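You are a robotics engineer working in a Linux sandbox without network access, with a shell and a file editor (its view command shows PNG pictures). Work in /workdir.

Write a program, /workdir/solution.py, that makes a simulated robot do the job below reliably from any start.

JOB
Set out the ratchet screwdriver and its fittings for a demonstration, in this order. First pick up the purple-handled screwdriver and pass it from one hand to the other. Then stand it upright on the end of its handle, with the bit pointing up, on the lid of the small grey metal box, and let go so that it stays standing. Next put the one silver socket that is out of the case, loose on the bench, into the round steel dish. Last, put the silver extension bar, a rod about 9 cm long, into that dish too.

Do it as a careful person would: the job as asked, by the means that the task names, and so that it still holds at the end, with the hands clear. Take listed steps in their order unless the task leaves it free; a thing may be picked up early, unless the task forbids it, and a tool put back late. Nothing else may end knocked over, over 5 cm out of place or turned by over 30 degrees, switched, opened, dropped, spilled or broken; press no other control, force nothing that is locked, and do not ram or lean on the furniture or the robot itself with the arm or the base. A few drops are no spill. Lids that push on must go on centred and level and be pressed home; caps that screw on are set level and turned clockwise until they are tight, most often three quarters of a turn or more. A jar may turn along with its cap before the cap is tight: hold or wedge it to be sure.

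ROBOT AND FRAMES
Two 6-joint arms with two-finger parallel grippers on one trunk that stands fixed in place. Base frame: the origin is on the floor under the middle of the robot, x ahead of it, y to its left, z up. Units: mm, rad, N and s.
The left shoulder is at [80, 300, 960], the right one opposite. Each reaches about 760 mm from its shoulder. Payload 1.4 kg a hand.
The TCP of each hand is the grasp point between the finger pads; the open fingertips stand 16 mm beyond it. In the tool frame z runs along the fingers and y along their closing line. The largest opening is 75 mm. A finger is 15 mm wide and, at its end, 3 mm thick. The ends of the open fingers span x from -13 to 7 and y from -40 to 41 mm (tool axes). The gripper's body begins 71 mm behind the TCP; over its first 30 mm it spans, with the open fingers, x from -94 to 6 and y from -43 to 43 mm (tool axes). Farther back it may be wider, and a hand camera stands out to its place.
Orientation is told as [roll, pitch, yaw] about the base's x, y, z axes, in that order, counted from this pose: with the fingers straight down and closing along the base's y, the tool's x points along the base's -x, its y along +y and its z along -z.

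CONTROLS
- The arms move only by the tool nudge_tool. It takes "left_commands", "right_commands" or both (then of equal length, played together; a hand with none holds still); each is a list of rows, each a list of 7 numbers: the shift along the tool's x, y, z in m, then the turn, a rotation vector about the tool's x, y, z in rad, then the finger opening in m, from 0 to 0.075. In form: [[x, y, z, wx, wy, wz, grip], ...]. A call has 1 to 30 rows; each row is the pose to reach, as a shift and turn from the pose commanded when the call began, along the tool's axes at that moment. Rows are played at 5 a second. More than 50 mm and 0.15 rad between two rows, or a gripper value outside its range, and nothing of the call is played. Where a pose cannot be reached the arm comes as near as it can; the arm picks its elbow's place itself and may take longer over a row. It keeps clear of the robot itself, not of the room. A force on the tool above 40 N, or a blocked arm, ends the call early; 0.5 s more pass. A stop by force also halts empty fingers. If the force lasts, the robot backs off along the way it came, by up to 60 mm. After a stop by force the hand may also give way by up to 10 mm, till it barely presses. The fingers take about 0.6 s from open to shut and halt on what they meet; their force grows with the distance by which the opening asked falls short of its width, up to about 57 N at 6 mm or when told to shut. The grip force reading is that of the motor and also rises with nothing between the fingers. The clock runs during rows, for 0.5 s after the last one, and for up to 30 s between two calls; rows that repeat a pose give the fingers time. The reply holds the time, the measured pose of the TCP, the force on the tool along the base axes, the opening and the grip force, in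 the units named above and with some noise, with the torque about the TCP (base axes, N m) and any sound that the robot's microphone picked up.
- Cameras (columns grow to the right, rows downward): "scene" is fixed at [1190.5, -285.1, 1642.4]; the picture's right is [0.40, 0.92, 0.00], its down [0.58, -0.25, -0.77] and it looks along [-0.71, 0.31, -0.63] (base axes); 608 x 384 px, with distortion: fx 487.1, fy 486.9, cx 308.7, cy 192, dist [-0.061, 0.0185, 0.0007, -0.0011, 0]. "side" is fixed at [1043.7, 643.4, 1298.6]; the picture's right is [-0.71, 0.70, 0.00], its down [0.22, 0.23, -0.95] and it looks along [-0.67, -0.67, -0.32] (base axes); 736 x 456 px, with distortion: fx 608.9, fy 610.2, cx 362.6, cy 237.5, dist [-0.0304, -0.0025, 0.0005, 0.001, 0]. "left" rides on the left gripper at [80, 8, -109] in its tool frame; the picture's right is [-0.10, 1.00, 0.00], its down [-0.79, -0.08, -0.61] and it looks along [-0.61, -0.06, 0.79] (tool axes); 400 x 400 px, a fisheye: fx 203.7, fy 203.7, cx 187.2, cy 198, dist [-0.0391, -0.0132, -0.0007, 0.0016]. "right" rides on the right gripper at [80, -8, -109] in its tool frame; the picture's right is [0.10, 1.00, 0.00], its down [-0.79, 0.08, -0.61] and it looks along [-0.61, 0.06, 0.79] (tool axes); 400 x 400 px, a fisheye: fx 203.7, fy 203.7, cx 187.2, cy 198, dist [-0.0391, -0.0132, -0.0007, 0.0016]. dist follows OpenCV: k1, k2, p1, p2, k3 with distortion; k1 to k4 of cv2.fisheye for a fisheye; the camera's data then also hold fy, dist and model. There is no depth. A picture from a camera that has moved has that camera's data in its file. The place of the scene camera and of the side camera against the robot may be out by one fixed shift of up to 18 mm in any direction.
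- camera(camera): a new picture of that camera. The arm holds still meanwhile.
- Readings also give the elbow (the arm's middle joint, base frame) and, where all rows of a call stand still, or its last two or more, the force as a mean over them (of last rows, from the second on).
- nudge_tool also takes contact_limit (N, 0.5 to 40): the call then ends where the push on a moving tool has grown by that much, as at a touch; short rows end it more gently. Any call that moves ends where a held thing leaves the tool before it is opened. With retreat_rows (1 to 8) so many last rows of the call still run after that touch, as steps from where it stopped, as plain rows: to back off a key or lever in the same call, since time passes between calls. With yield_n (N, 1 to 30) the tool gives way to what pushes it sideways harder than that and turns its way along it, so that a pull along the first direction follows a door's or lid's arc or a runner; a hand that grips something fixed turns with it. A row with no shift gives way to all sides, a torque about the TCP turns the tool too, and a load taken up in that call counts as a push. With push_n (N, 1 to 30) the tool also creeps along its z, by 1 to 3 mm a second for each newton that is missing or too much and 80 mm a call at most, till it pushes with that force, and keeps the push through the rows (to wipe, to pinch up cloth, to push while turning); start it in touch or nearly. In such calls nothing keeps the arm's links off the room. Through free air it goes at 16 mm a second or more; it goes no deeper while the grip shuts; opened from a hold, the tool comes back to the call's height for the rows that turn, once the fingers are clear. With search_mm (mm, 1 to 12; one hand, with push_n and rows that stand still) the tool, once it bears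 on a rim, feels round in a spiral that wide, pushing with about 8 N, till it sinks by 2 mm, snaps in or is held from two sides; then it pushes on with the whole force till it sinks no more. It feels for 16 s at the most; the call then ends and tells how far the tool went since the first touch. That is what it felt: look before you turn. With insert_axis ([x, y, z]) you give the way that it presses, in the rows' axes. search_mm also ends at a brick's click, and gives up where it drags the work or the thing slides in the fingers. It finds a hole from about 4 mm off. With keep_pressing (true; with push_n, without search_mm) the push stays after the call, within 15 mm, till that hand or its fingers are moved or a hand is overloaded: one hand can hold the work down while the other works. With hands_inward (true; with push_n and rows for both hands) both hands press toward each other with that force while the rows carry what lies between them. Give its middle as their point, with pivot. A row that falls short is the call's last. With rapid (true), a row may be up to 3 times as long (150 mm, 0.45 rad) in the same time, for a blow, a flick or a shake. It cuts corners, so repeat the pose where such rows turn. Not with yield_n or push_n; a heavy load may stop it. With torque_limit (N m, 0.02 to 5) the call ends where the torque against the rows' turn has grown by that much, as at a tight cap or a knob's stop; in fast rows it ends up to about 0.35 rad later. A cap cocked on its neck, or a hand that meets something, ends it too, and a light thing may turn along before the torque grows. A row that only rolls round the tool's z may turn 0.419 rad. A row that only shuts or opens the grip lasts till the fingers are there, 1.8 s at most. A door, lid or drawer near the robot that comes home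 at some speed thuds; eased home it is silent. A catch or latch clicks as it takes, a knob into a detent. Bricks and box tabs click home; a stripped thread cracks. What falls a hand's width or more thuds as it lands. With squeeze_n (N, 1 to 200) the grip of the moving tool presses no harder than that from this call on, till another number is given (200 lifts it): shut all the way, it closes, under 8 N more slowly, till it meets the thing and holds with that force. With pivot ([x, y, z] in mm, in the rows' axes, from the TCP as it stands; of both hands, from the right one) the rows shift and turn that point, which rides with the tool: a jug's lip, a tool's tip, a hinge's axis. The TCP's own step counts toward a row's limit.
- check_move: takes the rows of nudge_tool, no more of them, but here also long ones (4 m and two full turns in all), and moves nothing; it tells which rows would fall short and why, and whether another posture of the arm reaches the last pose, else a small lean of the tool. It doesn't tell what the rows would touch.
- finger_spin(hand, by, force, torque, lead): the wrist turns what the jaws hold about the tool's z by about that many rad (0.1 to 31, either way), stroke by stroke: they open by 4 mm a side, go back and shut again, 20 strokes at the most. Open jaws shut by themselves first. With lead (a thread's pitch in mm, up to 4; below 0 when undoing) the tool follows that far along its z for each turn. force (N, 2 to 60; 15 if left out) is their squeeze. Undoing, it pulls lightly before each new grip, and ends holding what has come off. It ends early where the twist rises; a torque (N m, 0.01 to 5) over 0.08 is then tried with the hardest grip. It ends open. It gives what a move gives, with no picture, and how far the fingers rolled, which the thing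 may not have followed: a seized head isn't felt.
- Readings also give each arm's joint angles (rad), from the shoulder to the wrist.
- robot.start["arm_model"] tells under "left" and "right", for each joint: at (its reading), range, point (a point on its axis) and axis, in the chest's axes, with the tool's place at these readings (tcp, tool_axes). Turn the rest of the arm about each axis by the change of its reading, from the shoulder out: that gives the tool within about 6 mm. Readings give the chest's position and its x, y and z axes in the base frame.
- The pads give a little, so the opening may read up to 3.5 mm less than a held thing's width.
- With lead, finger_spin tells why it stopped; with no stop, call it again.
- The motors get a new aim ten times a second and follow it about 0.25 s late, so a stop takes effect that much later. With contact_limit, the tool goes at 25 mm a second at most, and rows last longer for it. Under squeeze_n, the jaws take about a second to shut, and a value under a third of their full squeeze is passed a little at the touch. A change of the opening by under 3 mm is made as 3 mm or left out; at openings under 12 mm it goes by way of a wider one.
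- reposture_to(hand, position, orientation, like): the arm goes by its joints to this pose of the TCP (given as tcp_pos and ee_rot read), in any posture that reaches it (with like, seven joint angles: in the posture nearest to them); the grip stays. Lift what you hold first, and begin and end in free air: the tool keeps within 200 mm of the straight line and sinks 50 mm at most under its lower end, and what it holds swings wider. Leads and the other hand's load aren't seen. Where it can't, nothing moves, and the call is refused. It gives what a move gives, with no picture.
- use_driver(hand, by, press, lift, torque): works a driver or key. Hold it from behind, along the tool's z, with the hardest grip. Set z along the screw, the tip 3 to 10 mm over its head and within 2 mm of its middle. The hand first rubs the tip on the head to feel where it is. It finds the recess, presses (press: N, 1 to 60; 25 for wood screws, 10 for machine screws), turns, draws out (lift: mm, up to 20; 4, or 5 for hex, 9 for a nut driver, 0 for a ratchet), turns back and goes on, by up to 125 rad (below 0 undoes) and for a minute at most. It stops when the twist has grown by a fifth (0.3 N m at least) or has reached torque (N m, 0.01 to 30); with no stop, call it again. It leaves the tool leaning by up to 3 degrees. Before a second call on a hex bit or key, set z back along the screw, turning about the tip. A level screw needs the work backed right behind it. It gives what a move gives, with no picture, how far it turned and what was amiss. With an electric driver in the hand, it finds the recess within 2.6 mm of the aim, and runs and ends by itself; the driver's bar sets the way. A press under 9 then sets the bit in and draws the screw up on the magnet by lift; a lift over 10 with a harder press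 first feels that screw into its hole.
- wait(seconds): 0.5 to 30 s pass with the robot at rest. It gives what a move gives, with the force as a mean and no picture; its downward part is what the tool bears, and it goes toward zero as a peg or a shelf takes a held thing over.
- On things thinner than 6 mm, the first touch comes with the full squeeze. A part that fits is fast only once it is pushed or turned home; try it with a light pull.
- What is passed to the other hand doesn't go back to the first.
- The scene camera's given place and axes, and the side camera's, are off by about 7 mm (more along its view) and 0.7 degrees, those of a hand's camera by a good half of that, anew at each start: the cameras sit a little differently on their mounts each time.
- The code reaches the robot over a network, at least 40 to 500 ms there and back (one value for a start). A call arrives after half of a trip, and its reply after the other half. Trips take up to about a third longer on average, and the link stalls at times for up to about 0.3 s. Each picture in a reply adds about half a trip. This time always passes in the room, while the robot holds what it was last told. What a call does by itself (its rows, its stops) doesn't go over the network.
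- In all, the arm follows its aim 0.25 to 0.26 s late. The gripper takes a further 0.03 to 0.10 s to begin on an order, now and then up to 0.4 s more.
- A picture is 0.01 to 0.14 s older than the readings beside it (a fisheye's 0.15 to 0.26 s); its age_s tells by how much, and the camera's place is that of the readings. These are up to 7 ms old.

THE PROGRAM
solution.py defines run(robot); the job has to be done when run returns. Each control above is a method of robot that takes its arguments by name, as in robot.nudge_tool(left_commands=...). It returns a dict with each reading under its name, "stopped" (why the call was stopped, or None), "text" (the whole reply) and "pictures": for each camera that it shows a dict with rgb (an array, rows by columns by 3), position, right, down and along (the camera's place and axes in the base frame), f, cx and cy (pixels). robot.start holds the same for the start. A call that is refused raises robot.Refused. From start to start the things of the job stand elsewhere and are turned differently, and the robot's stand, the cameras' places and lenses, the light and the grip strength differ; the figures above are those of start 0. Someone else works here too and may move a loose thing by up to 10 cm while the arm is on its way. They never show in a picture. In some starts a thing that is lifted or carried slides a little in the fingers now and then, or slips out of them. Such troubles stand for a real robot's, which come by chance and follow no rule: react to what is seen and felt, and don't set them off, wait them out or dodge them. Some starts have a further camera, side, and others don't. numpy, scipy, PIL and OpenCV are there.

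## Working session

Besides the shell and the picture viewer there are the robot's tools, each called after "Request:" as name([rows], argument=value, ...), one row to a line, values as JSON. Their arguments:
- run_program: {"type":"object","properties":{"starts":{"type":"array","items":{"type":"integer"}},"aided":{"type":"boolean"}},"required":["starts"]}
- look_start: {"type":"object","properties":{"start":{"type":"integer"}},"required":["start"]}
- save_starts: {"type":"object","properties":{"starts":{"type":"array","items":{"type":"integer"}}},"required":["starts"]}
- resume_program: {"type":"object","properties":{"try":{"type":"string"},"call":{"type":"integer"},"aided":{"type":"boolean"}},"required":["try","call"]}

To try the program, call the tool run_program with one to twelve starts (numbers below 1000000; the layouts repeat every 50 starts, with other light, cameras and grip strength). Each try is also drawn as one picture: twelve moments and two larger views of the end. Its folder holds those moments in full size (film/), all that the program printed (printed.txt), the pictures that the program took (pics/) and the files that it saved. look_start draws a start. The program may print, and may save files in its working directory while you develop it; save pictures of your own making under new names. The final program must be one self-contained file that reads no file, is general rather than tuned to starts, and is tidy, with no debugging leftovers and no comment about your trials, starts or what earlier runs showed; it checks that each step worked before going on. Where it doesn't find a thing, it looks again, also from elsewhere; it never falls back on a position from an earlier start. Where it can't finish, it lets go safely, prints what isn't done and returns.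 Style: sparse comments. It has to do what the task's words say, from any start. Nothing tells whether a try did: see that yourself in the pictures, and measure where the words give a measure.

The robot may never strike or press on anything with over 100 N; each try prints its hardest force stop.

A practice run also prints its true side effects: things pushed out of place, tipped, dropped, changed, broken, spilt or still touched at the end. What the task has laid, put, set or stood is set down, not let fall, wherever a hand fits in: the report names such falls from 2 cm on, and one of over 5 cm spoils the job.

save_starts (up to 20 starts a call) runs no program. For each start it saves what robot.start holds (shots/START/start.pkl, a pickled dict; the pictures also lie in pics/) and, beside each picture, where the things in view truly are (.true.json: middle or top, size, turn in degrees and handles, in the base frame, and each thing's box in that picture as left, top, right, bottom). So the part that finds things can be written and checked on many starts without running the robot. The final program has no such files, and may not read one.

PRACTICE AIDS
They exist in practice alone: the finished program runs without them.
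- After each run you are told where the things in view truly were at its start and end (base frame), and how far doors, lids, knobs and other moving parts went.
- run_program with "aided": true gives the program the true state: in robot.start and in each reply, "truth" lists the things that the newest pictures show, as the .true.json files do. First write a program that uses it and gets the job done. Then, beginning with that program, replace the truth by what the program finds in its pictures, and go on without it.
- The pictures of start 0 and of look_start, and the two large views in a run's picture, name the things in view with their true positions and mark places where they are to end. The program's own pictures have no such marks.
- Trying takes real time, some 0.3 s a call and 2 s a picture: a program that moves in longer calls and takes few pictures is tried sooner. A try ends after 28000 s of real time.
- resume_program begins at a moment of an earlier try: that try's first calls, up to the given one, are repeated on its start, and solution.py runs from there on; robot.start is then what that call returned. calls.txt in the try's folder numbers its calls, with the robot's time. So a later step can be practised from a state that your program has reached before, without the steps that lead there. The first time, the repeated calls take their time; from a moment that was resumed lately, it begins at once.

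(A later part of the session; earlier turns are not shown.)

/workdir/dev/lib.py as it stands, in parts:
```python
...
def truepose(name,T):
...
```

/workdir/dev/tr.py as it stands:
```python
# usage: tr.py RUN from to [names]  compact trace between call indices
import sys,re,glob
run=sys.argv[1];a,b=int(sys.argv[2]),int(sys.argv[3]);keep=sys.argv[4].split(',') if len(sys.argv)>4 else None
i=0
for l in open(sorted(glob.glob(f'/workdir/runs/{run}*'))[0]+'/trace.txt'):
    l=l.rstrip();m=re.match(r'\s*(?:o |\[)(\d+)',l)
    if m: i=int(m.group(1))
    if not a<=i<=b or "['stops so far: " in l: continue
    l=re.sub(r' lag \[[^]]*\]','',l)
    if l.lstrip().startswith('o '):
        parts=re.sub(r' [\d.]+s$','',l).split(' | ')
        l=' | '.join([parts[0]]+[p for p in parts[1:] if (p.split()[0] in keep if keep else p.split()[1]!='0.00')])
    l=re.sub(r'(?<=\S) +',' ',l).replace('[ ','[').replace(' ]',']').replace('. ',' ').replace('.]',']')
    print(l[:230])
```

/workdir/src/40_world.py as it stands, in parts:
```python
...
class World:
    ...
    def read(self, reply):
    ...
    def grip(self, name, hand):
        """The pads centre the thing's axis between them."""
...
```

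```bash
cd /workdir; for s in 51 56 59; do echo "== $s"; grep -n "CHAOS\|plan_grasp\|plan_relay\|Trouble\|pick \|relay \|seize\|release" runs/019_start$s/trace.txt | head -28 | tail -19| cut -c1-140; done; python3 dev/tr.py 019_start51 92 120 driver | head -60
```

```text
== 51
62:  [47 t86] seize right driver offer
83:  [65 t117] seize left driver stand
96:CHAOS drop driver [ 540.    5. 1029.]
98:Trouble: the driver has left the left hand.
107: * plan_grasp [76.   -0.05  0.04  1.  ] 7505.4
108: * plan_grasp [72.   -0.05  0.8   1.  ] 2271.0
109: * plan_grasp [76.02  0.02  0.71  0.72] 5.9
110: [82 t145] pick right driver
112:  * plan_grasp [76.02  0.02  0.71  0.72] 5.9
121:  [98 t170] seize right driver
125: [103 t176] relay right driver left stand
126:  * plan_relay [400.    13.06   1.61] 307.9
127:Trouble: there is no room to lay the driver down.
130: [103 t176] relay right driver left stand
131:  * plan_relay [400.    13.06   1.61] 307.9
132:Trouble: there is no room to lay the driver down.
135: [103 t176] relay right driver left stand
136:  * plan_relay [400.    13.06   1.61] 307.9
137:Trouble: there is no room to lay the driver down.
== 56
61:  [50 t85] seize right driver offer
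82:  [67 t114] seize left driver stand
95:CHAOS drop driver [ 509.  -78. 1001.]
97:Trouble: the driver has left the left hand.
118: * plan_grasp [76.   -0.05  0.04  1.  ] 6648.5
119: * plan_grasp [72.   -0.05  0.8   0.61] 4251.6
120: * plan_grasp [75.9  -0.    0.38  0.59] 1.0
121: [97 t166] pick right driver
123:  * plan_grasp [75.9  -0.    0.38  0.59] 1.0
132:  [110 t185] seize right driver
136: [113 t189] relay right driver left stand
137:  * plan_relay [400.   -53.38   1.4 ] 442.9
138:Trouble: there is no room to lay the driver down.
141: [113 t189] relay right driver left stand
142:  * plan_relay [400.   -53.38   1.4 ] 442.9
143:Trouble: there is no room to lay the driver down.
146: [113 t189] relay right driver left stand
147:  * plan_relay [400.   -53.38   1.4 ] 442.9
148:Trouble: there is no room to lay the driver down.
== 59
62:  [45 t86] seize right driver offer
83:  [64 t121] seize left driver stand
96:CHAOS drop driver [526. -45. 993.]
98:Trouble: the driver has left the left hand.
111: * plan_grasp [76.   -0.05  0.04  1.  ] 6594.8
112: * plan_grasp [72.   -0.05  0.8   0.84] 2079.0
113: * plan_grasp [76.02  0.02  0.5   0.22] 2.7
114: [86 t151] pick right driver
116:  * plan_grasp [76.02  0.02  0.5   0.22] 2.7
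125:  [100 t179] seize right driver
129: [104 t184] relay right driver left stand
130:  * plan_relay [400.05 -51.34   1.38] 482.7
131:Trouble: there is no room to lay the driver down.
134: [104 t184] relay right driver left stand
135:  * plan_relay [400.05 -51.34   1.38] 482.7
136:Trouble: there is no room to lay the driver down.
139: [104 t184] relay right driver left stand
140:  * plan_relay [400.05 -51.34   1.38] 482.7
141:Trouble: there is no room to lay the driver down.
  o 95 right | driver 0.57 [5.4 0 0.3]
   slide right x3 to [609 -74 919] err [0.1 0.3 2] [-0.1 -0.2 -0.1] w 74.8 F [6 4 5]
  [98 t170] seize right driver
    clasp right 0 -> 30.8
   slide right x3 to [594 -72 981] err [-1.3 0.2 -4.1] [-0.2 0.5 0] w 30.8 F [3 1 -2]
  o 103 right | driver 0.46 [1.1 0.2 5.4]
 [103 t176] relay right driver left stand
  * plan_relay [400 13.06 1.61] 307.9
Trouble: there is no room to lay the driver down.
[103 t176] clear
[103 t176] set_driver
 [103 t176] relay right driver left stand
  * plan_relay [400 13.06 1.61] 307.9
Trouble: there is no room to lay the driver down.
[103 t176] clear
[103 t176] set_driver
 [103 t176] relay right driver left stand
  * plan_relay [400 13.06 1.61] 307.9
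Trouble: there is no room to lay the driver down.
[103 t176] clear
[103 t176] set_driver
 [103 t176] relay right driver left stand
  * plan_relay [400 13.06 1.61] 307.9
Trouble: there is no room to lay the driver down.
[103 t176] clear
[103 t176] set_driver
 [103 t176] relay right driver left stand
  * plan_relay [400 13.06 1.61] 307.9
Trouble: there is no room to lay the driver down.
[103 t176] clear
[103 t176] set_driver
 [103 t176] relay right driver left stand
  * plan_relay [400 13.06 1.61] 307.9
Trouble: there is no room to lay the driver down.
[103 t176] clear
[103 t176] set_driver
 [103 t176] relay right driver left stand
  * plan_relay [400 13.06 1.61] 307.9
Trouble: there is no room to lay the driver down.
[103 t176] clear
[103 t176] set_driver
 [103 t176] relay right driver left stand
  * plan_relay [400 13.06 1.61] 307.9
Trouble: there is no room to lay the driver down.
[103 t176] clear
[103 t176] set_driver
 [103 t176] relay right driver left stand
  * plan_relay [400 13.06 1.61] 307.9
Trouble: there is no room to lay the driver down.
[103 t176] clear
[103 t176] set_driver
 [103 t176] relay right driver left stand
  * plan_relay [400 13.06 1.61] 307.9
Trouble: there is no room to lay the driver down.
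[103 t176] abandon
 [103 t176] relay right driver right
  * plan_relay [458.73 -123.26 0.28] 6.9
   travel right x1 to [521 -106 978] err [3.6 2.9 6.2] [-0.2 -0.2 -1] w 30.8 F [6 3 -1]
  o 105 right | driver 0.46 [3.7 -0.6 1.5]
   slide right x4 to [531 -103 938] err [0 -0 -0.2] [0.1 0.2 0.1] w 30.5 F [-5 -2 -3]
```

```bash
cd /workdir; cat > dev/slips.py <<'E'
# usage: slips.py RUN.. -> where the hand was when a thing left it
import glob,pickle,sys,numpy as np
np.set_printoptions(precision=0,suppress=True)
for pat in sys.argv[1:]:
  for f in sorted(glob.glob(f'/workdir/runs/{pat}*/log.pkl')):
    log=pickle.load(open(f,'rb'))[0];grip={};prev=None
    for i,(n,kw,r) in enumerate(log):
        if isinstance(r,str) or n!='nudge_tool': continue
        h=[k for k in('left','right') if k+'_commands' in kw][0];rows=kw[h+'_commands']
        if rows[-1][6]==0 and h not in grip: grip[h]=(r['time'],np.array(r[h+'_tcp_pos']),r[h+'_grip_width'])
        if r['stopped'] and 'left the tool' in r['stopped']:
            t,p,w=grip[h];T=[x[2]['truth'] for x in log[i:] if x[0]=='camera' and 'truth' in x[2]]
            key='screwdriver' if w>25 else 'socket' if w>13 else 'bar';c=next((np.array(x['centre']) for TT in T for x in TT if x['name'].endswith(key)),None)
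            print(f.split('/')[-2],i,h,key,r['stopped'][11:17],'of',len(rows),'dt %.1f'%(r['time']-t),'grip at',p,'call from',np.array(prev[h+'_tcp_pos'])-p,'to',np.array(r[h+'_tcp_pos'])-p,'lands',None if c is None else c-p)
        if rows[-1][6]>0: grip.pop(h,None)
        prev=r
E
python3 dev/slips.py 01 00; cat > /tmp/a.py <<'E'
exec(open('dev/lib.py').read())
import pickle
for run in('019_start51','019_start54','019_start56','019_start59'):
    log,worlds=pickle.load(open(f'runs/{run}/log.pkl','rb'));last=None;out=[]
    for i,(n,kw,r) in enumerate(log[:130]):
        if n=='camera':
            U=truepose('driver',{t['name']:t for t in r['truth']})
            if U is not None and U[2,3]<925 and (last is None or np.linalg.norm(U-last)>8): out.append(f'{i}:{U[:2,3].round()} {np.degrees(np.arctan2(U[1,2],U[0,2])):.0f}');last=U
    print(run,*out)
E
python3 /tmp/a.py
```

```text
010_start15 25 right screwdriver row 8  of 28 dt 9.4 grip at [ 434. -302.  917.] call from [-8.  0. 60.] to [65. 98. 99.] lands [ 53. 112.  -1.]
010_start15 43 right screwdriver row 7  of 7 dt 2.5 grip at [ 517. -193.  917.] call from [0. 0. 0.] to [-10.  -1.  46.] lands [-36.   6.  -0.]
016_start18 131 right bar row 6  of 21 dt 7.5 grip at [ 594. -222.  908.] call from [-17.   1.  57.] to [27. 51. 79.] lands [-45.  64.  -2.]
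016_start7 27 right screwdriver row 5  of 19 dt 8.6 grip at [ 449. -300.  933.] call from [-14.   1.  59.] to [21. 65. 98.] lands [ -1.  30. -17.]
018_start15 183 left bar row 4  of 5 dt 15.5 grip at [542. -22. 921.] call from [-17.   1.  62.] to [-30.   3.  67.] lands [-46.   2. -15.]
019_start54 217 right socket row 7  of 7 dt 1.8 grip at [636. -90. 914.] call from [0. 0. 0.] to [-16.  -0.  45.] lands [-15.  18.  -5.]
019_start51 5:[ 349. -300.] 0 31:[ 420. -232.] -4 81:[530. -56.] -14 115:[ 457. -124.] 16
019_start54 5:[ 399. -300.] 0 31:[ 470. -140.] 4 79:[506.  90.] -10 110:[454. 345.] 97
019_start56 5:[ 399. -400.] 0 36:[ 425. -320.] 8 86:[ 495. -161.] 22 121:[ 474. -120.] -35
019_start59 5:[ 399. -400.] 0 33:[ 437. -289.] -3 81:[488. -97.] -6 114:[ 472. -159.] 51Traceback (most recent call last):
  File "/workdir/dev/slips.py", line 7, in <module>
    for i,(n,kw,r) in enumerate(log):
          ^^^^^^^^
ValueError: too many values to unpack (expected 3)
```

```bash
cd /workdir; ls; wc -l src/*.py dev/*.py; cat dev/build.sh
```

```text
dev
pics
runs
shots
solution.py
src
start0
    84 src/00_head.py
    75 src/10_arm.py
   128 src/20_shapes.py
   237 src/30_view.py
   247 src/40_world.py
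   335 src/50_plan.py
   115 src/60_rig.py
   379 src/70_job.py
    30 dev/camerr.py
    17 dev/camu.py
    10 dev/cmp.py
   110 dev/debug.py
    19 dev/dishes.py
    22 dev/e1.py
    42 dev/e2.py
    19 dev/e3.py
    26 dev/e4.py
     6 dev/ed.py
    31 dev/errs.py
    24 dev/errs2.py
    32 dev/est.py
    11 dev/est2.py
    65 dev/exp_common.py
    37 dev/fing.py
    39 dev/fing2.py
    32 dev/kin0.py
    38 dev/lib.py
     7 dev/logs.py
    11 dev/mont.py
    16 dev/moves.py
    15 dev/opt_drop.py
     1 dev/opt_noside.py
    20 dev/pts.py
    72 dev/reach.py
    22 dev/replay.py
    22 dev/score.py
    51 dev/shape.py
    16 dev/show.py
    16 dev/slips.py
    10 dev/state.py
    39 dev/sysid.py
    37 dev/sysid2.py
    29 dev/sysid3.py
     8 dev/sysid4.py
    34 dev/sysid_data.py
    25 dev/t_all.py
    27 dev/t_cand.py
    32 dev/t_dish.py
    20 dev/t_false.py
    41 dev/t_gal.py
    16 dev/t_plan.py
    35 dev/t_reg.py
    19 dev/t_rel.py
    16 dev/t_seq.py
    15 dev/t_static.py
    14 dev/tr.py
    22 dev/track.py
    12 dev/zoom.py
  2930 total
#!/bin/bash
cd /workdir
if [ "$1" = final ]; then cat src/*.py > solution.py; else cat src/*.py dev/debug.py > solution.py; for f in "$@"; do cat dev/opt_$f.py >> solution.py; done; fi
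python3 -c "import ast;ast.parse(open('/workdir/solution.py').read())" && wc -l solution.py
```

```bash
cd /workdir; cat src/00_head.py src/10_arm.py src/20_shapes.py
```

```text
"""Pass the screwdriver between the hands, stand it on the box, and put the socket and the bar in the dish."""
import copy

import cv2
import numpy as np
from scipy.spatial.distance import cdist
from scipy.spatial.transform import Rotation

X, Y, Z = np.eye(3)
inv = np.linalg.inv
BENCH, LID, DISH_FLOOR, DISH_RIM = 900.0, 943.0, 913.0, 942.0
HANDS = TAKER, GIVER = 'left', 'right'
OTHER, SIDE = dict(left='right', right='left'), dict(left=1, right=-1)


class Trouble(Exception):
    pass


# ---------------------------------------------------------------- geometry

def turn(vector):
    vector = np.asarray(vector, float)
    return Rotation.from_rotvec(vector.reshape(-1, 3)).as_matrix().reshape(vector.shape + (3,))


def about(axis, angle):
    return turn(np.asarray(angle, float)[..., None] * axis)


def pose(place, axes=np.eye(3)):
    place = np.asarray(place, float)
    T = np.zeros(np.broadcast_shapes(place.shape[:-1], axes.shape[:-2]) + (4, 4))
    T[..., :3, :3], T[..., :3, 3], T[..., 3, 3] = axes, place, 1
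    return T


def apply(T, points):
    return points @ np.swapaxes(T[..., :3, :3], -1, -2) + T[..., None, :3, 3]


def shifted(T, step):
    return pose(T[..., :3, 3] + step, T[..., :3, :3])


def twisted(T, twist):
    return pose(T[..., :3, 3] + twist[..., :3], turn(twist[..., 3:]) @ T[..., :3, :3])


def twist_to(A, B):
    return np.r_[B[:3, 3] - A[:3, 3], Rotation.from_matrix(B[:3, :3] @ A[:3, :3].T).as_rotvec()]


def unit(v):
    return v / np.maximum(np.linalg.norm(v, axis=-1, keepdims=True), 1e-9)


def skew(v):
    return np.cross(np.eye(3), v)


def aligning(a, b):
    axis = np.cross(a, b)
    return turn(unit(axis) * np.arctan2(np.linalg.norm(axis), a @ b))


def squared(axis, toward):
    """Axes with z along axis and x as near to toward as can be."""
    y = unit(np.cross(axis, toward))
    return np.stack([np.cross(y, axis), y, axis], -1)


def grid(*ranges):
    return [g.ravel().astype(float) for g in np.meshgrid(*ranges, indexing='ij')]


def lying(x, y, z, yaw, slope=0.0):
    """Pose of a round thing whose own z runs along the bench."""
    return pose(np.stack(np.broadcast_arrays(x, y, z), -1), about(Z, yaw) @ about(Y, np.pi / 2 - slope))


def doubt(shift, degrees):
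    return np.diag(np.r_[shift * np.ones(3), np.radians(degrees) * np.ones(3)] ** 2)

# ---------------------------------------------------------------- arms

BASES = dict(left=np.array([60, 300, 960.0]), right=np.array([60, -300, 960.0]))
UPPER, FORE, WRIST, STRAIGHT = 264.0, 252.3, 73.8, 0.24
TCP = np.array([44, 0, 166.5])
LOWEST = np.array([-2.0, -1.2, 0.53, -1.47, -1.47, -1.98])
HIGHEST = np.array([2.0, 1.9, 2.6, 1.47, 1.47, 1.98])
# The arm's weight bends its joints: a fixed part, and a part for each mm of lever of the hand's centre of mass.
DROOP, SOFTNESS = np.radians([0, 0.31, 0, 0, 0, 0]), np.radians([0, 0.9, 0.3, 1.6, 9.8, 11.5]) / 1000
HEFT = np.array([-30, 0, -110.0])
WIDE = 75.0


def links(hand, q):
    """Frames of the upper arm, the forearm, the wrist and the tool."""
    yaw, shoulder, elbow, pitch, swing, roll = np.moveaxis(q, -1, 0)
    base = about(Z, yaw)
    upper = pose(BASES[hand] + 20 * base[..., 0], base @ about(Y, shoulder))
    fore = upper @ pose(UPPER * Z, about(Y, elbow - STRAIGHT))
    wrist = fore @ pose(FORE * Z, about(Y, pitch + STRAIGHT))
    return upper, fore, wrist, wrist @ pose(WRIST * Z, about(X, swing) @ about(Z, roll)) @ pose(TCP)


def forward(hand, q):
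    return links(hand, q)[3]


def inverse(hand, T):
    """Joint angles for a tool pose; beyond reach the elbow comes out past straight."""
    x, y, z = np.moveaxis(T[..., :3, 3] - T[..., :3, :3] @ TCP - BASES[hand], -1, 0)
    yaw = np.arctan2(y, x)
    M = about(Z, -yaw) @ T[..., :3, :3]
    dip = np.arctan2(M[..., 0, 2], M[..., 2, 2]) % (2 * np.pi)
    out, up = np.hypot(x, y) - 20 - WRIST * np.sin(dip), z - WRIST * np.cos(dip)
    cos = (out ** 2 + up ** 2 - UPPER ** 2 - FORE ** 2) / (2 * UPPER * FORE)
    bend = np.arccos(np.clip(cos, -1, 1)) - np.maximum(cos - 1, 0)
    shoulder = np.arctan2(out, up) - np.arctan2(FORE * np.sin(bend), UPPER + FORE * np.cos(bend))
    return np.stack([yaw, shoulder, bend + STRAIGHT, dip - shoulder - bend - STRAIGHT,
                     -np.arcsin(np.clip(M[..., 1, 2], -1, 1)), np.arctan2(M[..., 1, 0], M[..., 1, 1])], -1)


def rates(hand, q, point=np.zeros(3)):
    """The twist of a point of the tool for a turn of each joint."""
    T = forward(hand, q + 1e-4 * np.eye(7, 6)) @ pose(point)
    return np.array([twist_to(T[6], nudged) for nudged in T[:6]]) / 1e-4


def bearing(hand, point):
    return np.arctan2(point[1] - BASES[hand][1], point[0] - BASES[hand][0])


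def facing(place, yaw, pitch, roll=0.0):
    """Tool pose with the fingers raised by pitch from straight down, toward the bearing yaw."""
    return pose(place, about(Z, yaw) @ about(Y, np.pi - np.asarray(pitch)) @ about(Z, roll))


def finger_balls(side, opening):
    z = np.array([14.5, 10, 5, -1, -8, -16, -25, -35, -46, -58])
    r = np.interp(-z, [-15, 11, 26, 58], [1.5, 3.5, 6.5, 12])
    back = np.interp(-z, [-16, -9, 24, 40, 58], [-7, -13, -35, -48, -92])
    return np.vstack([np.c_[7 - r + share * (back - 7 + 2 * r), side * (opening / 2 + r), z, r] for share in (0, 0.5, 1)])


def arm_parts(opening):
    """The arm as convex groups of balls (x, y, z, radius), each with the link that carries it."""
    parts = [(3, finger_balls(-1, opening)), (3, finger_balls(1, opening)),
             (3, [(x, y, -76, 14) for x in (-8, -44, -82) for y in (-30, 0, 30)]),
             (3, [(-44, 0, z, 31) for z in (-105, -135, -165)] + [(-80, 0, -100, 16)]),
             (3, [(x, 0, -120, 8) for x in (0, 25, 55)] + [(87, y, -116, 16) for y in (-8, 8)]),
             (2, [(0, 0, 0, 40), (0, 0, 37, 40), (-60, 0, WRIST, 46)]),
             (1, [(-55 * (1 - t), 0, FORE * t, 38) for t in np.linspace(0.2, 0.9, 6)]),
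             (0, [(0, 0, UPPER * t, 38) for t in np.linspace(0.1, 0.85, 5)] + [(0, 0, UPPER, 48)])]
    return [(link, np.array(balls, float)) for link, balls in parts]


# ---------------------------------------------------------------- shapes

BOX = np.array([60, 40, (LID - BENCH) / 2])
# Round things as cylinders along their own z: from, to, radius.
SECTIONS = dict(driver=[(0, 8, 13), (8, 121.5, 17), (121.5, 220, 5)], socket=[(-12.5, 12.5, 9)],
                bar=[(-44.5, 0, 6), (0, 44.5, 4.6)], dish=[(0, DISH_RIM - BENCH, 76)])
HANDLE = [(9, 14.8), (15, 15.7), (25, 16.4), (38, 16.7), (55, 16.2), (70, 14.7), (85, 13.6), (95, 14.4), (103, 16.5)]
FINGER = np.array([(7.7, 22.9, -53.4), (7.4, 18.6, -40.4), (7.2, 12.9, -26.4), (6.9, 7, -11.4), (6.6, 4.9, 1.6),
                   (6.4, 2.7, 15), (6.3, 0.6, 16.5), (3.6, 0, 16.6), (-4.9, 0, 16.2), (-11.4, 0, 9.2),
                   (-19.7, 0, -0.9), (-26.1, 0, -11.1), (-34.2, 0, -24.2), (-44.7, 0, -39.4)])


def skin(name):
    """Points on a thing's surface, in convex groups."""
    if name == 'box':
        return [np.stack(grid((-1, 1), (-1, 1), (0, 2)), 1) * BOX]
    groups = []
    for low, high, radius in SECTIONS[name]:
        angle, height = grid(np.arange(8) * np.pi / 4, np.linspace(low, high, 2 + int((high - low) / 30)))
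        groups.append(np.c_[radius * np.cos(angle), radius * np.sin(angle), height])
    return groups


def distance(name, T, points):
    x, y, z = np.moveaxis((points - T[:3, 3]) @ T[:3, :3], -1, 0)

    def outside(*excess):
        return np.sqrt(sum(np.maximum(e, 0) ** 2 for e in excess)) + np.minimum(np.max(excess, 0), 0)

    if name == 'box':
        return outside(np.abs(x) - BOX[0], np.abs(y) - BOX[1], z - 2 * BOX[2])
    rho = np.hypot(x, y)
    if name == 'dish':
        floor, rim = DISH_FLOOR - BENCH, DISH_RIM - BENCH - 1
        up = np.clip(z, 0, rim)
        return np.minimum(np.hypot(rho - np.interp(up, [floor, rim], [66, 74]), z - up) - 2, outside(rho - 66, z - floor))
    return np.min([outside(rho - r, np.maximum(low - z, z - high)) for low, high, r in SECTIONS[name]], 0)


# An outline is rows of: point, tangent, direction into the thing, colour expected there.
STRIPED, METAL, PURPLE, DARK, ANY = range(5)


def edge_rows(points, tangent, inward, colour):
    return np.hstack(np.broadcast_arrays(points, tangent, inward) + (np.full((len(points), 1), colour),))


def flanks(eye, profile, colour, step):
    """Both sides of the silhouette of a turned part, given as (height, radius) pairs."""
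    heights, radii = np.array(profile, float).T
    s = np.arange(heights[0], heights[-1] + 0.01, step)
    r = np.interp(s, heights, radii)
    slope = np.gradient(r, s)
    cos = (r + slope * (eye[2] - s)) / np.hypot(*eye[:2])
    s, r, slope, cos = (v[np.abs(cos) < 0.9] for v in (s, r, slope, cos))
    rows = []
    for side in (-1, 1):
        angle = np.arctan2(eye[1], eye[0]) + side * np.arccos(cos)
        out = np.c_[np.cos(angle), np.sin(angle), 0 * s]
        rows.append(edge_rows(out * r[:, None] + s[:, None] * Z, out * slope[:, None] + Z, -out, colour))
    return np.vstack(rows)


def ring(eye, height, radius, colour, count, arc=np.pi, far=False, inward=None):
    angle = np.arctan2(eye[1], eye[0]) + np.pi * far + arc * np.linspace(-1, 1, count, endpoint=arc < np.pi)
    out = np.c_[np.cos(angle), np.sin(angle), 0 * angle]
    return edge_rows(out * radius + height * Z, np.cross(Z, out), -out if inward is None else inward, colour)


def rod_end(eye, height, radius, count):
    side = np.sign(height)
    return ring(eye, height, radius, METAL, count, 1.1, side * (eye[2] - height) > 0, -side * Z)


def driver_outline(eye):
    rows = np.vstack([
        flanks(eye, HANDLE, STRIPED, 3), flanks(eye, [(111, 17), (119, 17)], ANY, 4),
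        flanks(eye, [(130, 3.7), (178, 3.7)], ANY, 4), flanks(eye, [(184, 5), (205, 5)], ANY, 3),
        ring(eye, 7.5, 14.5, PURPLE, 13, 1.0, inward=Z), ring(eye, 107.3, 16.8, PURPLE, 13, 1.0, inward=-Z)])
    for height, radius in (*HANDLE, (107, 16.5), (121, 17)):
        way = (height - rows[:, 2:3]) / (eye[2] - rows[:, 2:3])
        crossing = np.linalg.norm(rows[:, :2] + way * (eye[:2] - rows[:, :2]), axis=1)
        rows = rows[(way[:, 0] < 0.01) | (way[:, 0] > 1) | (crossing > radius - 0.3)]
    return rows


def socket_outline(eye):
    rows = [flanks(eye, [(-10, 8.8), (10, 8.8)], METAL, 2), rod_end(eye, -11.8, 8.8, 11), rod_end(eye, 11.8, 8.8, 11)]
    if abs(unit(eye)[2]) > 0.35:
        rows.append(ring(eye, 12.5 * np.sign(eye[2]), 6.9, ANY, 14))
    return np.vstack(rows)


def bar_outline(eye):
    return np.vstack([flanks(eye, [(-40, 5.6), (-4, 5.6)], METAL, 3), flanks(eye, [(3, 4.2), (39, 4.0)], METAL, 3),
                      rod_end(eye, -42.6, 5.6, 8), rod_end(eye, 42.6, 4.0, 8)])


def dish_outline(eye):
    return np.vstack([ring(eye, 41.8, 74.3, METAL, 64), ring(eye, 14.5, 62.3, ANY, 14, 0.9, True)])


def box_outline(eye):
    middle, rows = BOX[2] * Z, []
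    for along, u, v in ((0, 1, 2), (1, 0, 2), (2, 0, 1)):
        for su, sv in ((-1, -1), (-1, 1), (1, -1), (1, 1)):
            faces = sum(s * (eye - middle)[k] > BOX[k] for k, s in ((u, su), (v, sv)))
            if faces == 1 or (faces == 2 and along < 2):
                out = su * np.eye(3)[u] + sv * np.eye(3)[v]
                run = np.arange(7 - BOX[along], BOX[along] - 6, 5)[:, None] * np.eye(3)[along]
                corner = middle + out * (BOX - (0.6 if along == 2 else 0))
                rows.append(edge_rows(corner + run, np.eye(3)[along], -out, METAL if faces == 1 else ANY))
    return np.vstack(rows)


def fingers_outline(eye):
    rows = []
    for side in (-1, 1):
        corners = (FINGER + WIDE / 2 * Y) * [1, side, 1]
        for a, b in zip(corners, corners[1:]):
            points = a + np.array([[1], [3], [5]]) / 6 * (b - a)
            rows.append(edge_rows(points, unit(b - a), [0, side * 42, -15] - (a + b) / 2, DARK))
    return np.vstack(rows)


OUTLINES = dict(box=box_outline, dish=dish_outline, driver=driver_outline, bar=bar_outline, socket=socket_outline)
```

```bash
cd /workdir; cat src/50_plan.py
```

```text
# ---------------------------------------------------------------- planning

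SPOTS = [(0, 0), (-26, -10), (-26, 10), (26, -10), (26, 10)]
STRIDE = np.array([520, 480, 380, 230, 190, 110])
OPENING = dict(driver=WIDE, socket=40, bar=32)
LETTING_GO, RESTS = dict(socket=31, bar=24), dict(socket=12.5, bar=6)
PAD = dict(driver=np.zeros(3), socket=np.array([0, 0, 9.0]), bar=np.array([3, 0, 14.0]))
# A grasp is: place along the thing's axis, angle round it, lean toward its far end, and a sign for which end that is.
# For each use: the usual grasp and the bounds.
GRASPS = {use: np.array(rows, float) for use, rows in dict(
    offer=[(39, 0, 0.5, 1), (37, -0.05, 0.4, 1), (41, 0.05, 0.8, 1)],
    stand=[(78, 0, -0.06, 1), (76, -0.05, -0.1, 1), (79, 0.05, 0.04, 1)],
    driver=[(76, 0, 0.35, 1), (72, -0.05, 0, -1), (80, 0.05, 0.8, 1)],
    socket=[(0, 0, 0.75, 1), (0, -0.05, 0, -1), (0, 0.05, 0.9, 1)],
    bar=[(29, 0, 0.8, 1), (0, -0.05, 0, -1), (32, 0.05, 0.92, 1)]).items()}


def spare(world, hand, q, opening, near=None, lift=0.0):
    """Room in mm, for each set of joint angles: from the limits, the bench, each thing and the other arm.

    Less room is asked around the thing named near, and what is held counts as raised by lift."""
    groups, load = world.balls(hand, q, opening), world.held_by(hand)
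    tool = world.frames(hand, q)[3]
    centres, radii = np.concatenate([c for c, _ in groups], 1), np.concatenate([r for _, r in groups])
    radii = radii + np.minimum(1.5 + 0.05 * np.linalg.norm(centres - tool[:, None, :3, 3], axis=-1), 13)
    if load:
        points = apply(tool @ world.in_hand(load), np.vstack(skin(load))) + lift * Z
        centres, radii = np.concatenate([points, centres], 1), np.c_[np.full(points.shape[:2], 3.0), radii]
    tips = np.linalg.norm(centres - tool[:, None, :3, 3], axis=-1) < 20 + opening / 2
    above = (centres[..., 2] - BENCH - radii + 6 * tips)[:, :-len(groups[-1][1])]
    room = [150 * np.minimum(q - LOWEST, HIGHEST - q).min(1), above.min(1)]
    for name in world.things:
        if name != load:
            T = world.thing(name)
            extra = 12 * (name == 'driver' and name != near and T[2, 2] > 0.7) - (name == near)
            room.append((distance(name, T, centres) - radii).min(1) - extra)
    other = OTHER[hand]
    if other in world.joints:
        balls, sizes = map(np.concatenate, zip(*world.balls(other)))
        gaps = cdist(centres.reshape(-1, 3), balls)
        gaps -= sizes
        room.append((gaps.min(1).reshape(radii.shape) - radii).min(1))
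    return np.stack(room, 1)


def strain(world, hand, poses, opening, near=None, lift=0.0, comfort=6.0):
    """Cost of passing through these tool poses: under 100 if all can be reached with room to spare."""
    q = [world.solve(hand, T) for T in poses]
    excess = np.max([np.maximum(LOWEST - angles, angles - HIGHEST).max(1) for angles in q], 0)
    cost, within = 1000 + 3000 * excess, excess < 0
    if within.any():
        room = np.min([spare(world, hand, angles[within], opening, near, lift) for angles in q], 0)
        cost[within] = 8 * (np.clip(1 - room / comfort, 0, 1) ** 2).sum(1)
        cost[within] += (room.min(1) < 0) * (100 + 10 * np.minimum(-room.min(1), 80))
    return cost


def cheapest(cost, low, high, count=1200):
    """Random search that narrows in on the cheapest choice within the bounds."""
    rng = np.random.default_rng(0)
    low, high = np.array(low, float), np.array(high, float)
    tries = rng.uniform(low, high, (count, len(low)))
    values = cost(tries)
    for _ in range(9):
        order = np.argsort(values)[:24]
        a, b, c = (tries[order[rng.integers(24, size=count // 8)]] for _ in range(3))
        fresh = np.clip(a + 0.6 * (b - c) + rng.normal(0, 0.015, a.shape) * (high - low), low, high)
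        tries, values = np.vstack([tries[order], fresh]), np.r_[values[order], cost(fresh)]
    return tries[values.argmin()], values.min()


def route(world, hand, goal, opening, near=None):
    """Joint waypoints to the goal that keep well clear of everything."""
    start, rng = world.joints[hand], np.random.default_rng(0)
    ends = spare(world, hand, np.array([start, goal]), opening, near)
    wanted = np.r_[0, 45, np.full(ends.shape[1] - 2, 20)]

    def length(a, b):
        return np.linalg.norm((a - b) * STRIDE, axis=-1)

    def clear(a, b, slack):
        q = np.linspace(a, b, 3 + int(length(a, b) / 14))
        asked = np.minimum(*(room + 0.12 * length(q, end)[:, None] for room, end in zip(ends, (start, goal))))
        return (spare(world, hand, q, opening, near) > np.minimum(asked - 2, wanted) - slack).all()

    for slack in (0, 8):
        if clear(start, goal, slack):
            return [goal]
        ways = [[end] + [via for via in end + rng.normal(size=(90, 6)) * rng.uniform(0.05, 0.45, (90, 1))
                         if clear(end, via, slack)] for end in (start, goal)]
        pairs = sorted(((a, b) for a in ways[0] for b in ways[1]),
                       key=lambda p: length(start, p[0]) + length(*p) + length(p[1], goal))
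        for a, b in pairs[:40] + pairs[40::max(len(pairs) // 250, 1)]:
            if clear(a, b, slack):
                return [a, b, goal]
    raise Trouble(f'the {hand} arm has no clear way')


def radial(axis, toward, around, lean):
    """Tool axes for gripping across an axis, coming in along toward, turned round the axis by around."""
    return squared(axis, toward) @ about(Z, around) @ about(Y, np.pi / 2 - lean)


def grasp(name, T, choice):
    along, around, lean, sign = np.moveaxis(choice, -1, 0)
    if np.abs(T[..., 2, 2]).max() > 0.7:
        axes, point = radial(Z, X, around, lean - np.pi / 2), T[..., :3, 3] + 5 * Z
    else:
        axis = T[..., :3, 2] * np.where(sign > 0, 1, -1)[..., None]
        axes = radial(axis, -Z, around, lean)
        point = T[..., :3, 3] + along[..., None] * (T[..., :3, 2] if name == 'driver' else -axis)
    tool = pose(point - axes @ PAD[name], axes)
    tips = np.stack(grid((-6, 7), (-1, 1), [16.3]), 1) * [1, OPENING[name] / 2 + 3, 1]
    return shifted(tool, np.maximum(BENCH + 1.3 - apply(tool, tips)[..., 2].min(-1), 0)[..., None] * Z)


def backed(T, height):
    """The tool drawn up and a little back from a pose."""
    return shifted(T, height * (Z - 0.4 * T[..., :3, 2] * [1, 1, 0]))


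def plan_grasp(world, hand, name, use=None):
    T, (usual, low, high) = world.thing(name), GRASPS.get(use, GRASPS[name])
    if abs(T[2, 2]) > 0.7:
        low, high = [0, -np.pi, 0, 1], [0, np.pi, 0.95, 1]

    def cost(choice):
        tool = grasp(name, T, choice)
        habit = np.abs(choice - usual) @ [0.15, 0, 14, 0] + 300 * tool[:, 2, 1] ** 2 + 1.5 * inverse(hand, tool)[:, 4] ** 2
        return habit + strain(world, hand, [backed(tool, h) for h in (0, 25, 60)], OPENING[name], name)

    return cheapest(cost, low, high)


def holding(world, hand, name, tool):
    """The world as it will be once the thing is taken from this tool pose."""
    after = copy.deepcopy(world)
    after.put(name, inv(tool) @ world.thing(name), doubt(1, 1))
    after.holder[name] = hand
    return after


def over_dish(world, name, choice):
    """Tool pose for letting go, and the held thing's surface there."""
    yaw, pitch, roll, dx, dy, height = np.moveaxis(choice, -1, 0)
    tool = facing(np.zeros(3), yaw, pitch, roll)
    points = apply(tool @ world.in_hand(name), np.vstack(skin(name)))
    middle, dish = points.mean(-2), world.thing('dish')[:3, 3]
    step = np.stack([dish[0] + dx - middle[..., 0], dish[1] + dy - middle[..., 1],
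                     DISH_FLOOR + height - points[..., 2].min(-1)], -1)
    return shifted(tool, step), points + step[..., None, :]


def plan_release(world, hand, name):
    """Where in the dish the thing can be let go lowest; the cost is mostly its fall in mm."""
    dish, held = world.thing('dish')[:2, 3], world.in_hand(name)
    heading = bearing(hand, dish)

    def cost(choice):
        tool, points = over_dish(world, name, choice)
        T = tool @ held
        fall = np.maximum(T[:, 2, 3] - DISH_FLOOR - RESTS[name], choice[:, 5])
        habit = fall + 3 * choice[:, 2] ** 2 + 1.5 * np.abs(inverse(hand, tool)[:, 5] - world.joints[hand][5])
        if name == 'socket':
            habit += 10 * np.maximum(np.linalg.norm(points[..., :2] - dish, axis=-1).max(1) - 64, 0)
            habit += 0.15 * np.maximum(38 - np.abs((T[:, :2, 3] - dish) @ [-np.sin(heading), np.cos(heading)]), 0)
        else:
            line = T[:, None, :2, 3] + unit(T[:, None, :2, 2]) * np.linspace(-45, 45, 13)[:, None]
            habit += 2 * np.maximum(np.linalg.norm(line - dish, axis=-1).max(1) + 0.25 * fall - 61, 0)
            if 'socket' in world.things:
                habit += 0.6 * np.maximum(28 - np.linalg.norm(line - world.thing('socket')[:2, 3], axis=-1).min(1), 0)
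        return habit + 0.6 * strain(world, hand, [backed(tool, h) for h in (0, 20, 45)], LETTING_GO[name], 'dish', 8, 4)

    return cheapest(cost, [heading - 1.2, 0.2, -1.2, -55, -55, 0], [heading + 1.2, 1.4, 1.2, 55, 55, 36], 4000)


def plan_stow(world, name):
    """The hand that should take the thing, and whether it should put it in the dish itself."""
    options = []
    for hand in HANDS:
        apart = alone(world, hand)
        choice, cost = plan_grasp(apart, hand, name)
        if cost < 100:
            after = holding(apart, hand, name, grasp(name, world.thing(name), choice))
            options.append((cost + plan_release(after, hand, name)[1], hand, True))
            near, far = (np.linalg.norm(world.thing('dish')[:3, 3] - BASES[h]) for h in (OTHER[hand], hand))
            if near < far:
                options.append((cost + 22 + np.clip(0.35 * (near - 660), 0, 60), hand, False))
    return min(options, default=(1000, None, False))


def alone(world, hand):
    """The world without the other arm, which can make way."""
    apart = copy.deepcopy(world)
    del apart.joints[OTHER[hand]]
    return apart


def on_bench(world, name, choice):
    """Tool pose that lays the held thing at a spot, turned as wanted, and the thing's pose there."""
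    x, y, yaw = np.moveaxis(choice, -1, 0)
    held, hand = world.in_hand(name), world.holder[name]
    down = -world.tool(hand)[2, :3]
    if abs(held[:3, 2] @ down) > 0.7 and name == 'socket':
        own = pose(held[:3, 3], squared(-np.sign(held[:3, 2] @ down) * held[:3, 2], Z))
        rest = pose(np.stack([x, y, 0 * x + BENCH + 12.5], -1), about(Z, yaw))
    else:
        own = pose(held[:3, 3], squared(held[:3, 2], Z))
        rest = lying(x, y, *dict(driver=(BENCH + 15, yaw, 0.03), bar=(BENCH + 5.8, yaw, -0.03), socket=(BENCH + 9, yaw))[name])
    return shifted(rest @ inv(own), 0.7 * Z), rest


def crowding(world, points, wanted):
    return sum(np.maximum(wanted - distance(name, world.thing(name), points).min(1), 0) for name in world.things)


def plan_relay(world, hand, name, taker, use):
    """A free spot on the bench where the taker gets a good hold of the thing."""
    later = alone(world, taker)
    later.forget(name)

    def cost(choice):
        tool, rest = on_bench(world, name, choice)
        usual = GRASPS.get(use, GRASPS[name])[0] + choice[:, 2:] * [0, rest[0, 2, 2] > 0.7, 0, 0]
        hold, points = grasp(name, rest, usual), apply(rest, np.vstack(skin(name)))
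        edge = np.maximum(420 - points[..., 0].min(1), 0) + np.maximum(points[..., 0].max(1) - 690, 0)
        return (crowding(later, points, 45) + edge + 0.01 * np.linalg.norm(tool[:, :3, 3] - world.tool(hand)[:3, 3], axis=1)
                + strain(world, hand, [tool, backed(tool, 60)], OPENING[name], None, 12, 12)
                + strain(later, taker, [hold, backed(hold, 60)], OPENING[name], None, 0, 12))

    return cheapest(cost, [400, -420, -np.pi], [640, 420, np.pi], 3200)


def plumb(world, foot, yaw):
    """Tool pose that holds the screwdriver upright with its butt at foot."""
    held = world.in_hand('driver')
    return pose(foot, about(Z, yaw)) @ inv(pose(held[:3, 3], squared(held[:3, 2], Z)))


def lid_point(world, spot):
    return apply(world.thing('box'), np.r_[spot, LID - BENCH][None])[0]


def plan_spots(world):
    """Places on the lid, best first: its middle, unless the screwdriver would hinder the rest of the job there."""
    def hindrance(spot=None):
        after = copy.deepcopy(world)
        after.forget('driver')
        if spot:
            after.put('driver', pose(lid_point(world, spot)), doubt(1, 1))
        return sum(plan_stow(after, name)[0] for name in ('socket', 'bar') if name in world.things)

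    middle = hindrance(SPOTS[0])
    if middle < hindrance() + 12:
        return SPOTS
    return sorted(SPOTS, key=lambda spot: hindrance(spot) + 10 if any(spot) else middle)


def withdrawn(tool):
    return shifted(tool @ pose(-50 * Z), 35 * Z)


def plan_stand(world, spots):
    """The first of the spots that the taker can reach with the screwdriver upright, and its bearing there."""
    for spot in spots:
        def cost(choice):
            tool = plumb(world, lid_point(world, spot), choice[:, 0])
            poses = [tool, shifted(tool, 40 * Z), withdrawn(tool)]
            return strain(world, TAKER, poses, WIDE, 'box', 12, 15) + 4 * (choice[:, 0] + 0.5) ** 2

        (yaw,), value = cheapest(cost, [-2], [2], 200)
        if value < 100:
            break
    return (spot, yaw), value


def second_hold(world, tool, choice):
    """The taker's tool pose on the handle, across from the giver's."""
    along, around, lean = np.moveaxis(choice, -1, 0)
    T = tool @ world.in_hand('driver')
    axes = radial(T[..., :3, 2], -tool[..., :3, 2], around, lean)
    return pose(T[..., :3, 3] + along[..., None] * T[..., :3, 2], axes)


def plan_offer(world):
    """The giver's tool pose that offers the screwdriver level and low over free bench."""
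    held, apart, later = world.in_hand('driver'), alone(world, GIVER), alone(world, TAKER)
    own = pose(held[:3, 3], squared(held[:3, 2], Z))
    later.forget('driver')

    def offer(choice):
        x, y, z, yaw, slope, swing = np.moveaxis(choice, -1, 0)[:6]
        return lying(x, y, z, yaw, slope) @ pose(np.zeros(3), about(Z, swing)) @ inv(own)

    def cost(choice):
        tool = offer(choice)
        hold = second_hold(world, tool, GRASPS['stand'][0, :3] + choice[:, 6:] * [0, 1, 0])
        shadow = apply(tool @ held, np.arange(0, 221, 20)[:, None] * Z) * [1, 1, 0] + (BENCH + 10) * Z
        habit = np.abs(choice - [440, 0, 965, 0, 0.1, 1.0, 1.1]) @ [0.05, 0.02, 0.15, 5, 10, 8, 8]
        return (habit + 0.12 * crowding(later, shadow, 55)
                + strain(apart, GIVER, [tool, tool @ pose(-80 * Z)], WIDE, None, 0, 25)
                + strain(later, TAKER, [hold, hold @ pose(-80 * Z)], WIDE, None, 0, 25))

    choice, value = cheapest(cost, [390, -200, 955, -0.5, 0, 0.6, 0.6], [500, 150, 1040, 0.5, 0.7, 1.3, 1.3], 2400)
    return offer(choice), value


def plan_take(world):
    usual, low, high = GRASPS['stand'][:, :3]

    def cost(choice):
        hold = second_hold(world, world.tool(GIVER), choice)
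        habit = np.abs(choice - usual - [0, 1.1, 0]) @ [0.6, 5, 50]
        return habit + sum(strain(world, TAKER, [hold @ pose(-back * Z)], opening, 'driver', 0, 12)
                           for back, opening in ((80, WIDE), (0, WIDE), (0, 42))) / 2

    return cheapest(cost, low + [0, 0.3, 0], high + [3, 1.4, 0], 400)


def plan_view(world, hand, target, heading, span, slope):
    """A tool pose whose camera sees the target on about that heading and slope, from about that far."""
    def tool(choice):
        yaw, pitch, dip, far = np.moveaxis(choice, -1, 0)
        sight = about(Z, yaw) @ about(Y, dip) @ X
        return facing(target - far[..., None] * sight, yaw, pitch) @ pose([-80, 0, 109])

    def cost(choice):
        rise = np.pi / 2 - choice[:, 1] - choice[:, 2]
        habit = 30 * (choice[:, 0] - heading) ** 2 + 0.08 * np.abs(choice[:, 3] - span) + 60 * (rise - 0.3) ** 2
        return habit + 10 * (choice[:, 2] - slope) ** 2 + strain(world, hand, [tool(choice)], WIDE, None, 0, 35)

    choice, value = cheapest(cost, [heading - 1, 0.2, slope - 0.3, span - 30], [heading + 1, 1.5, slope + 0.6, span + 160], 600)
    return tool(choice), value
```

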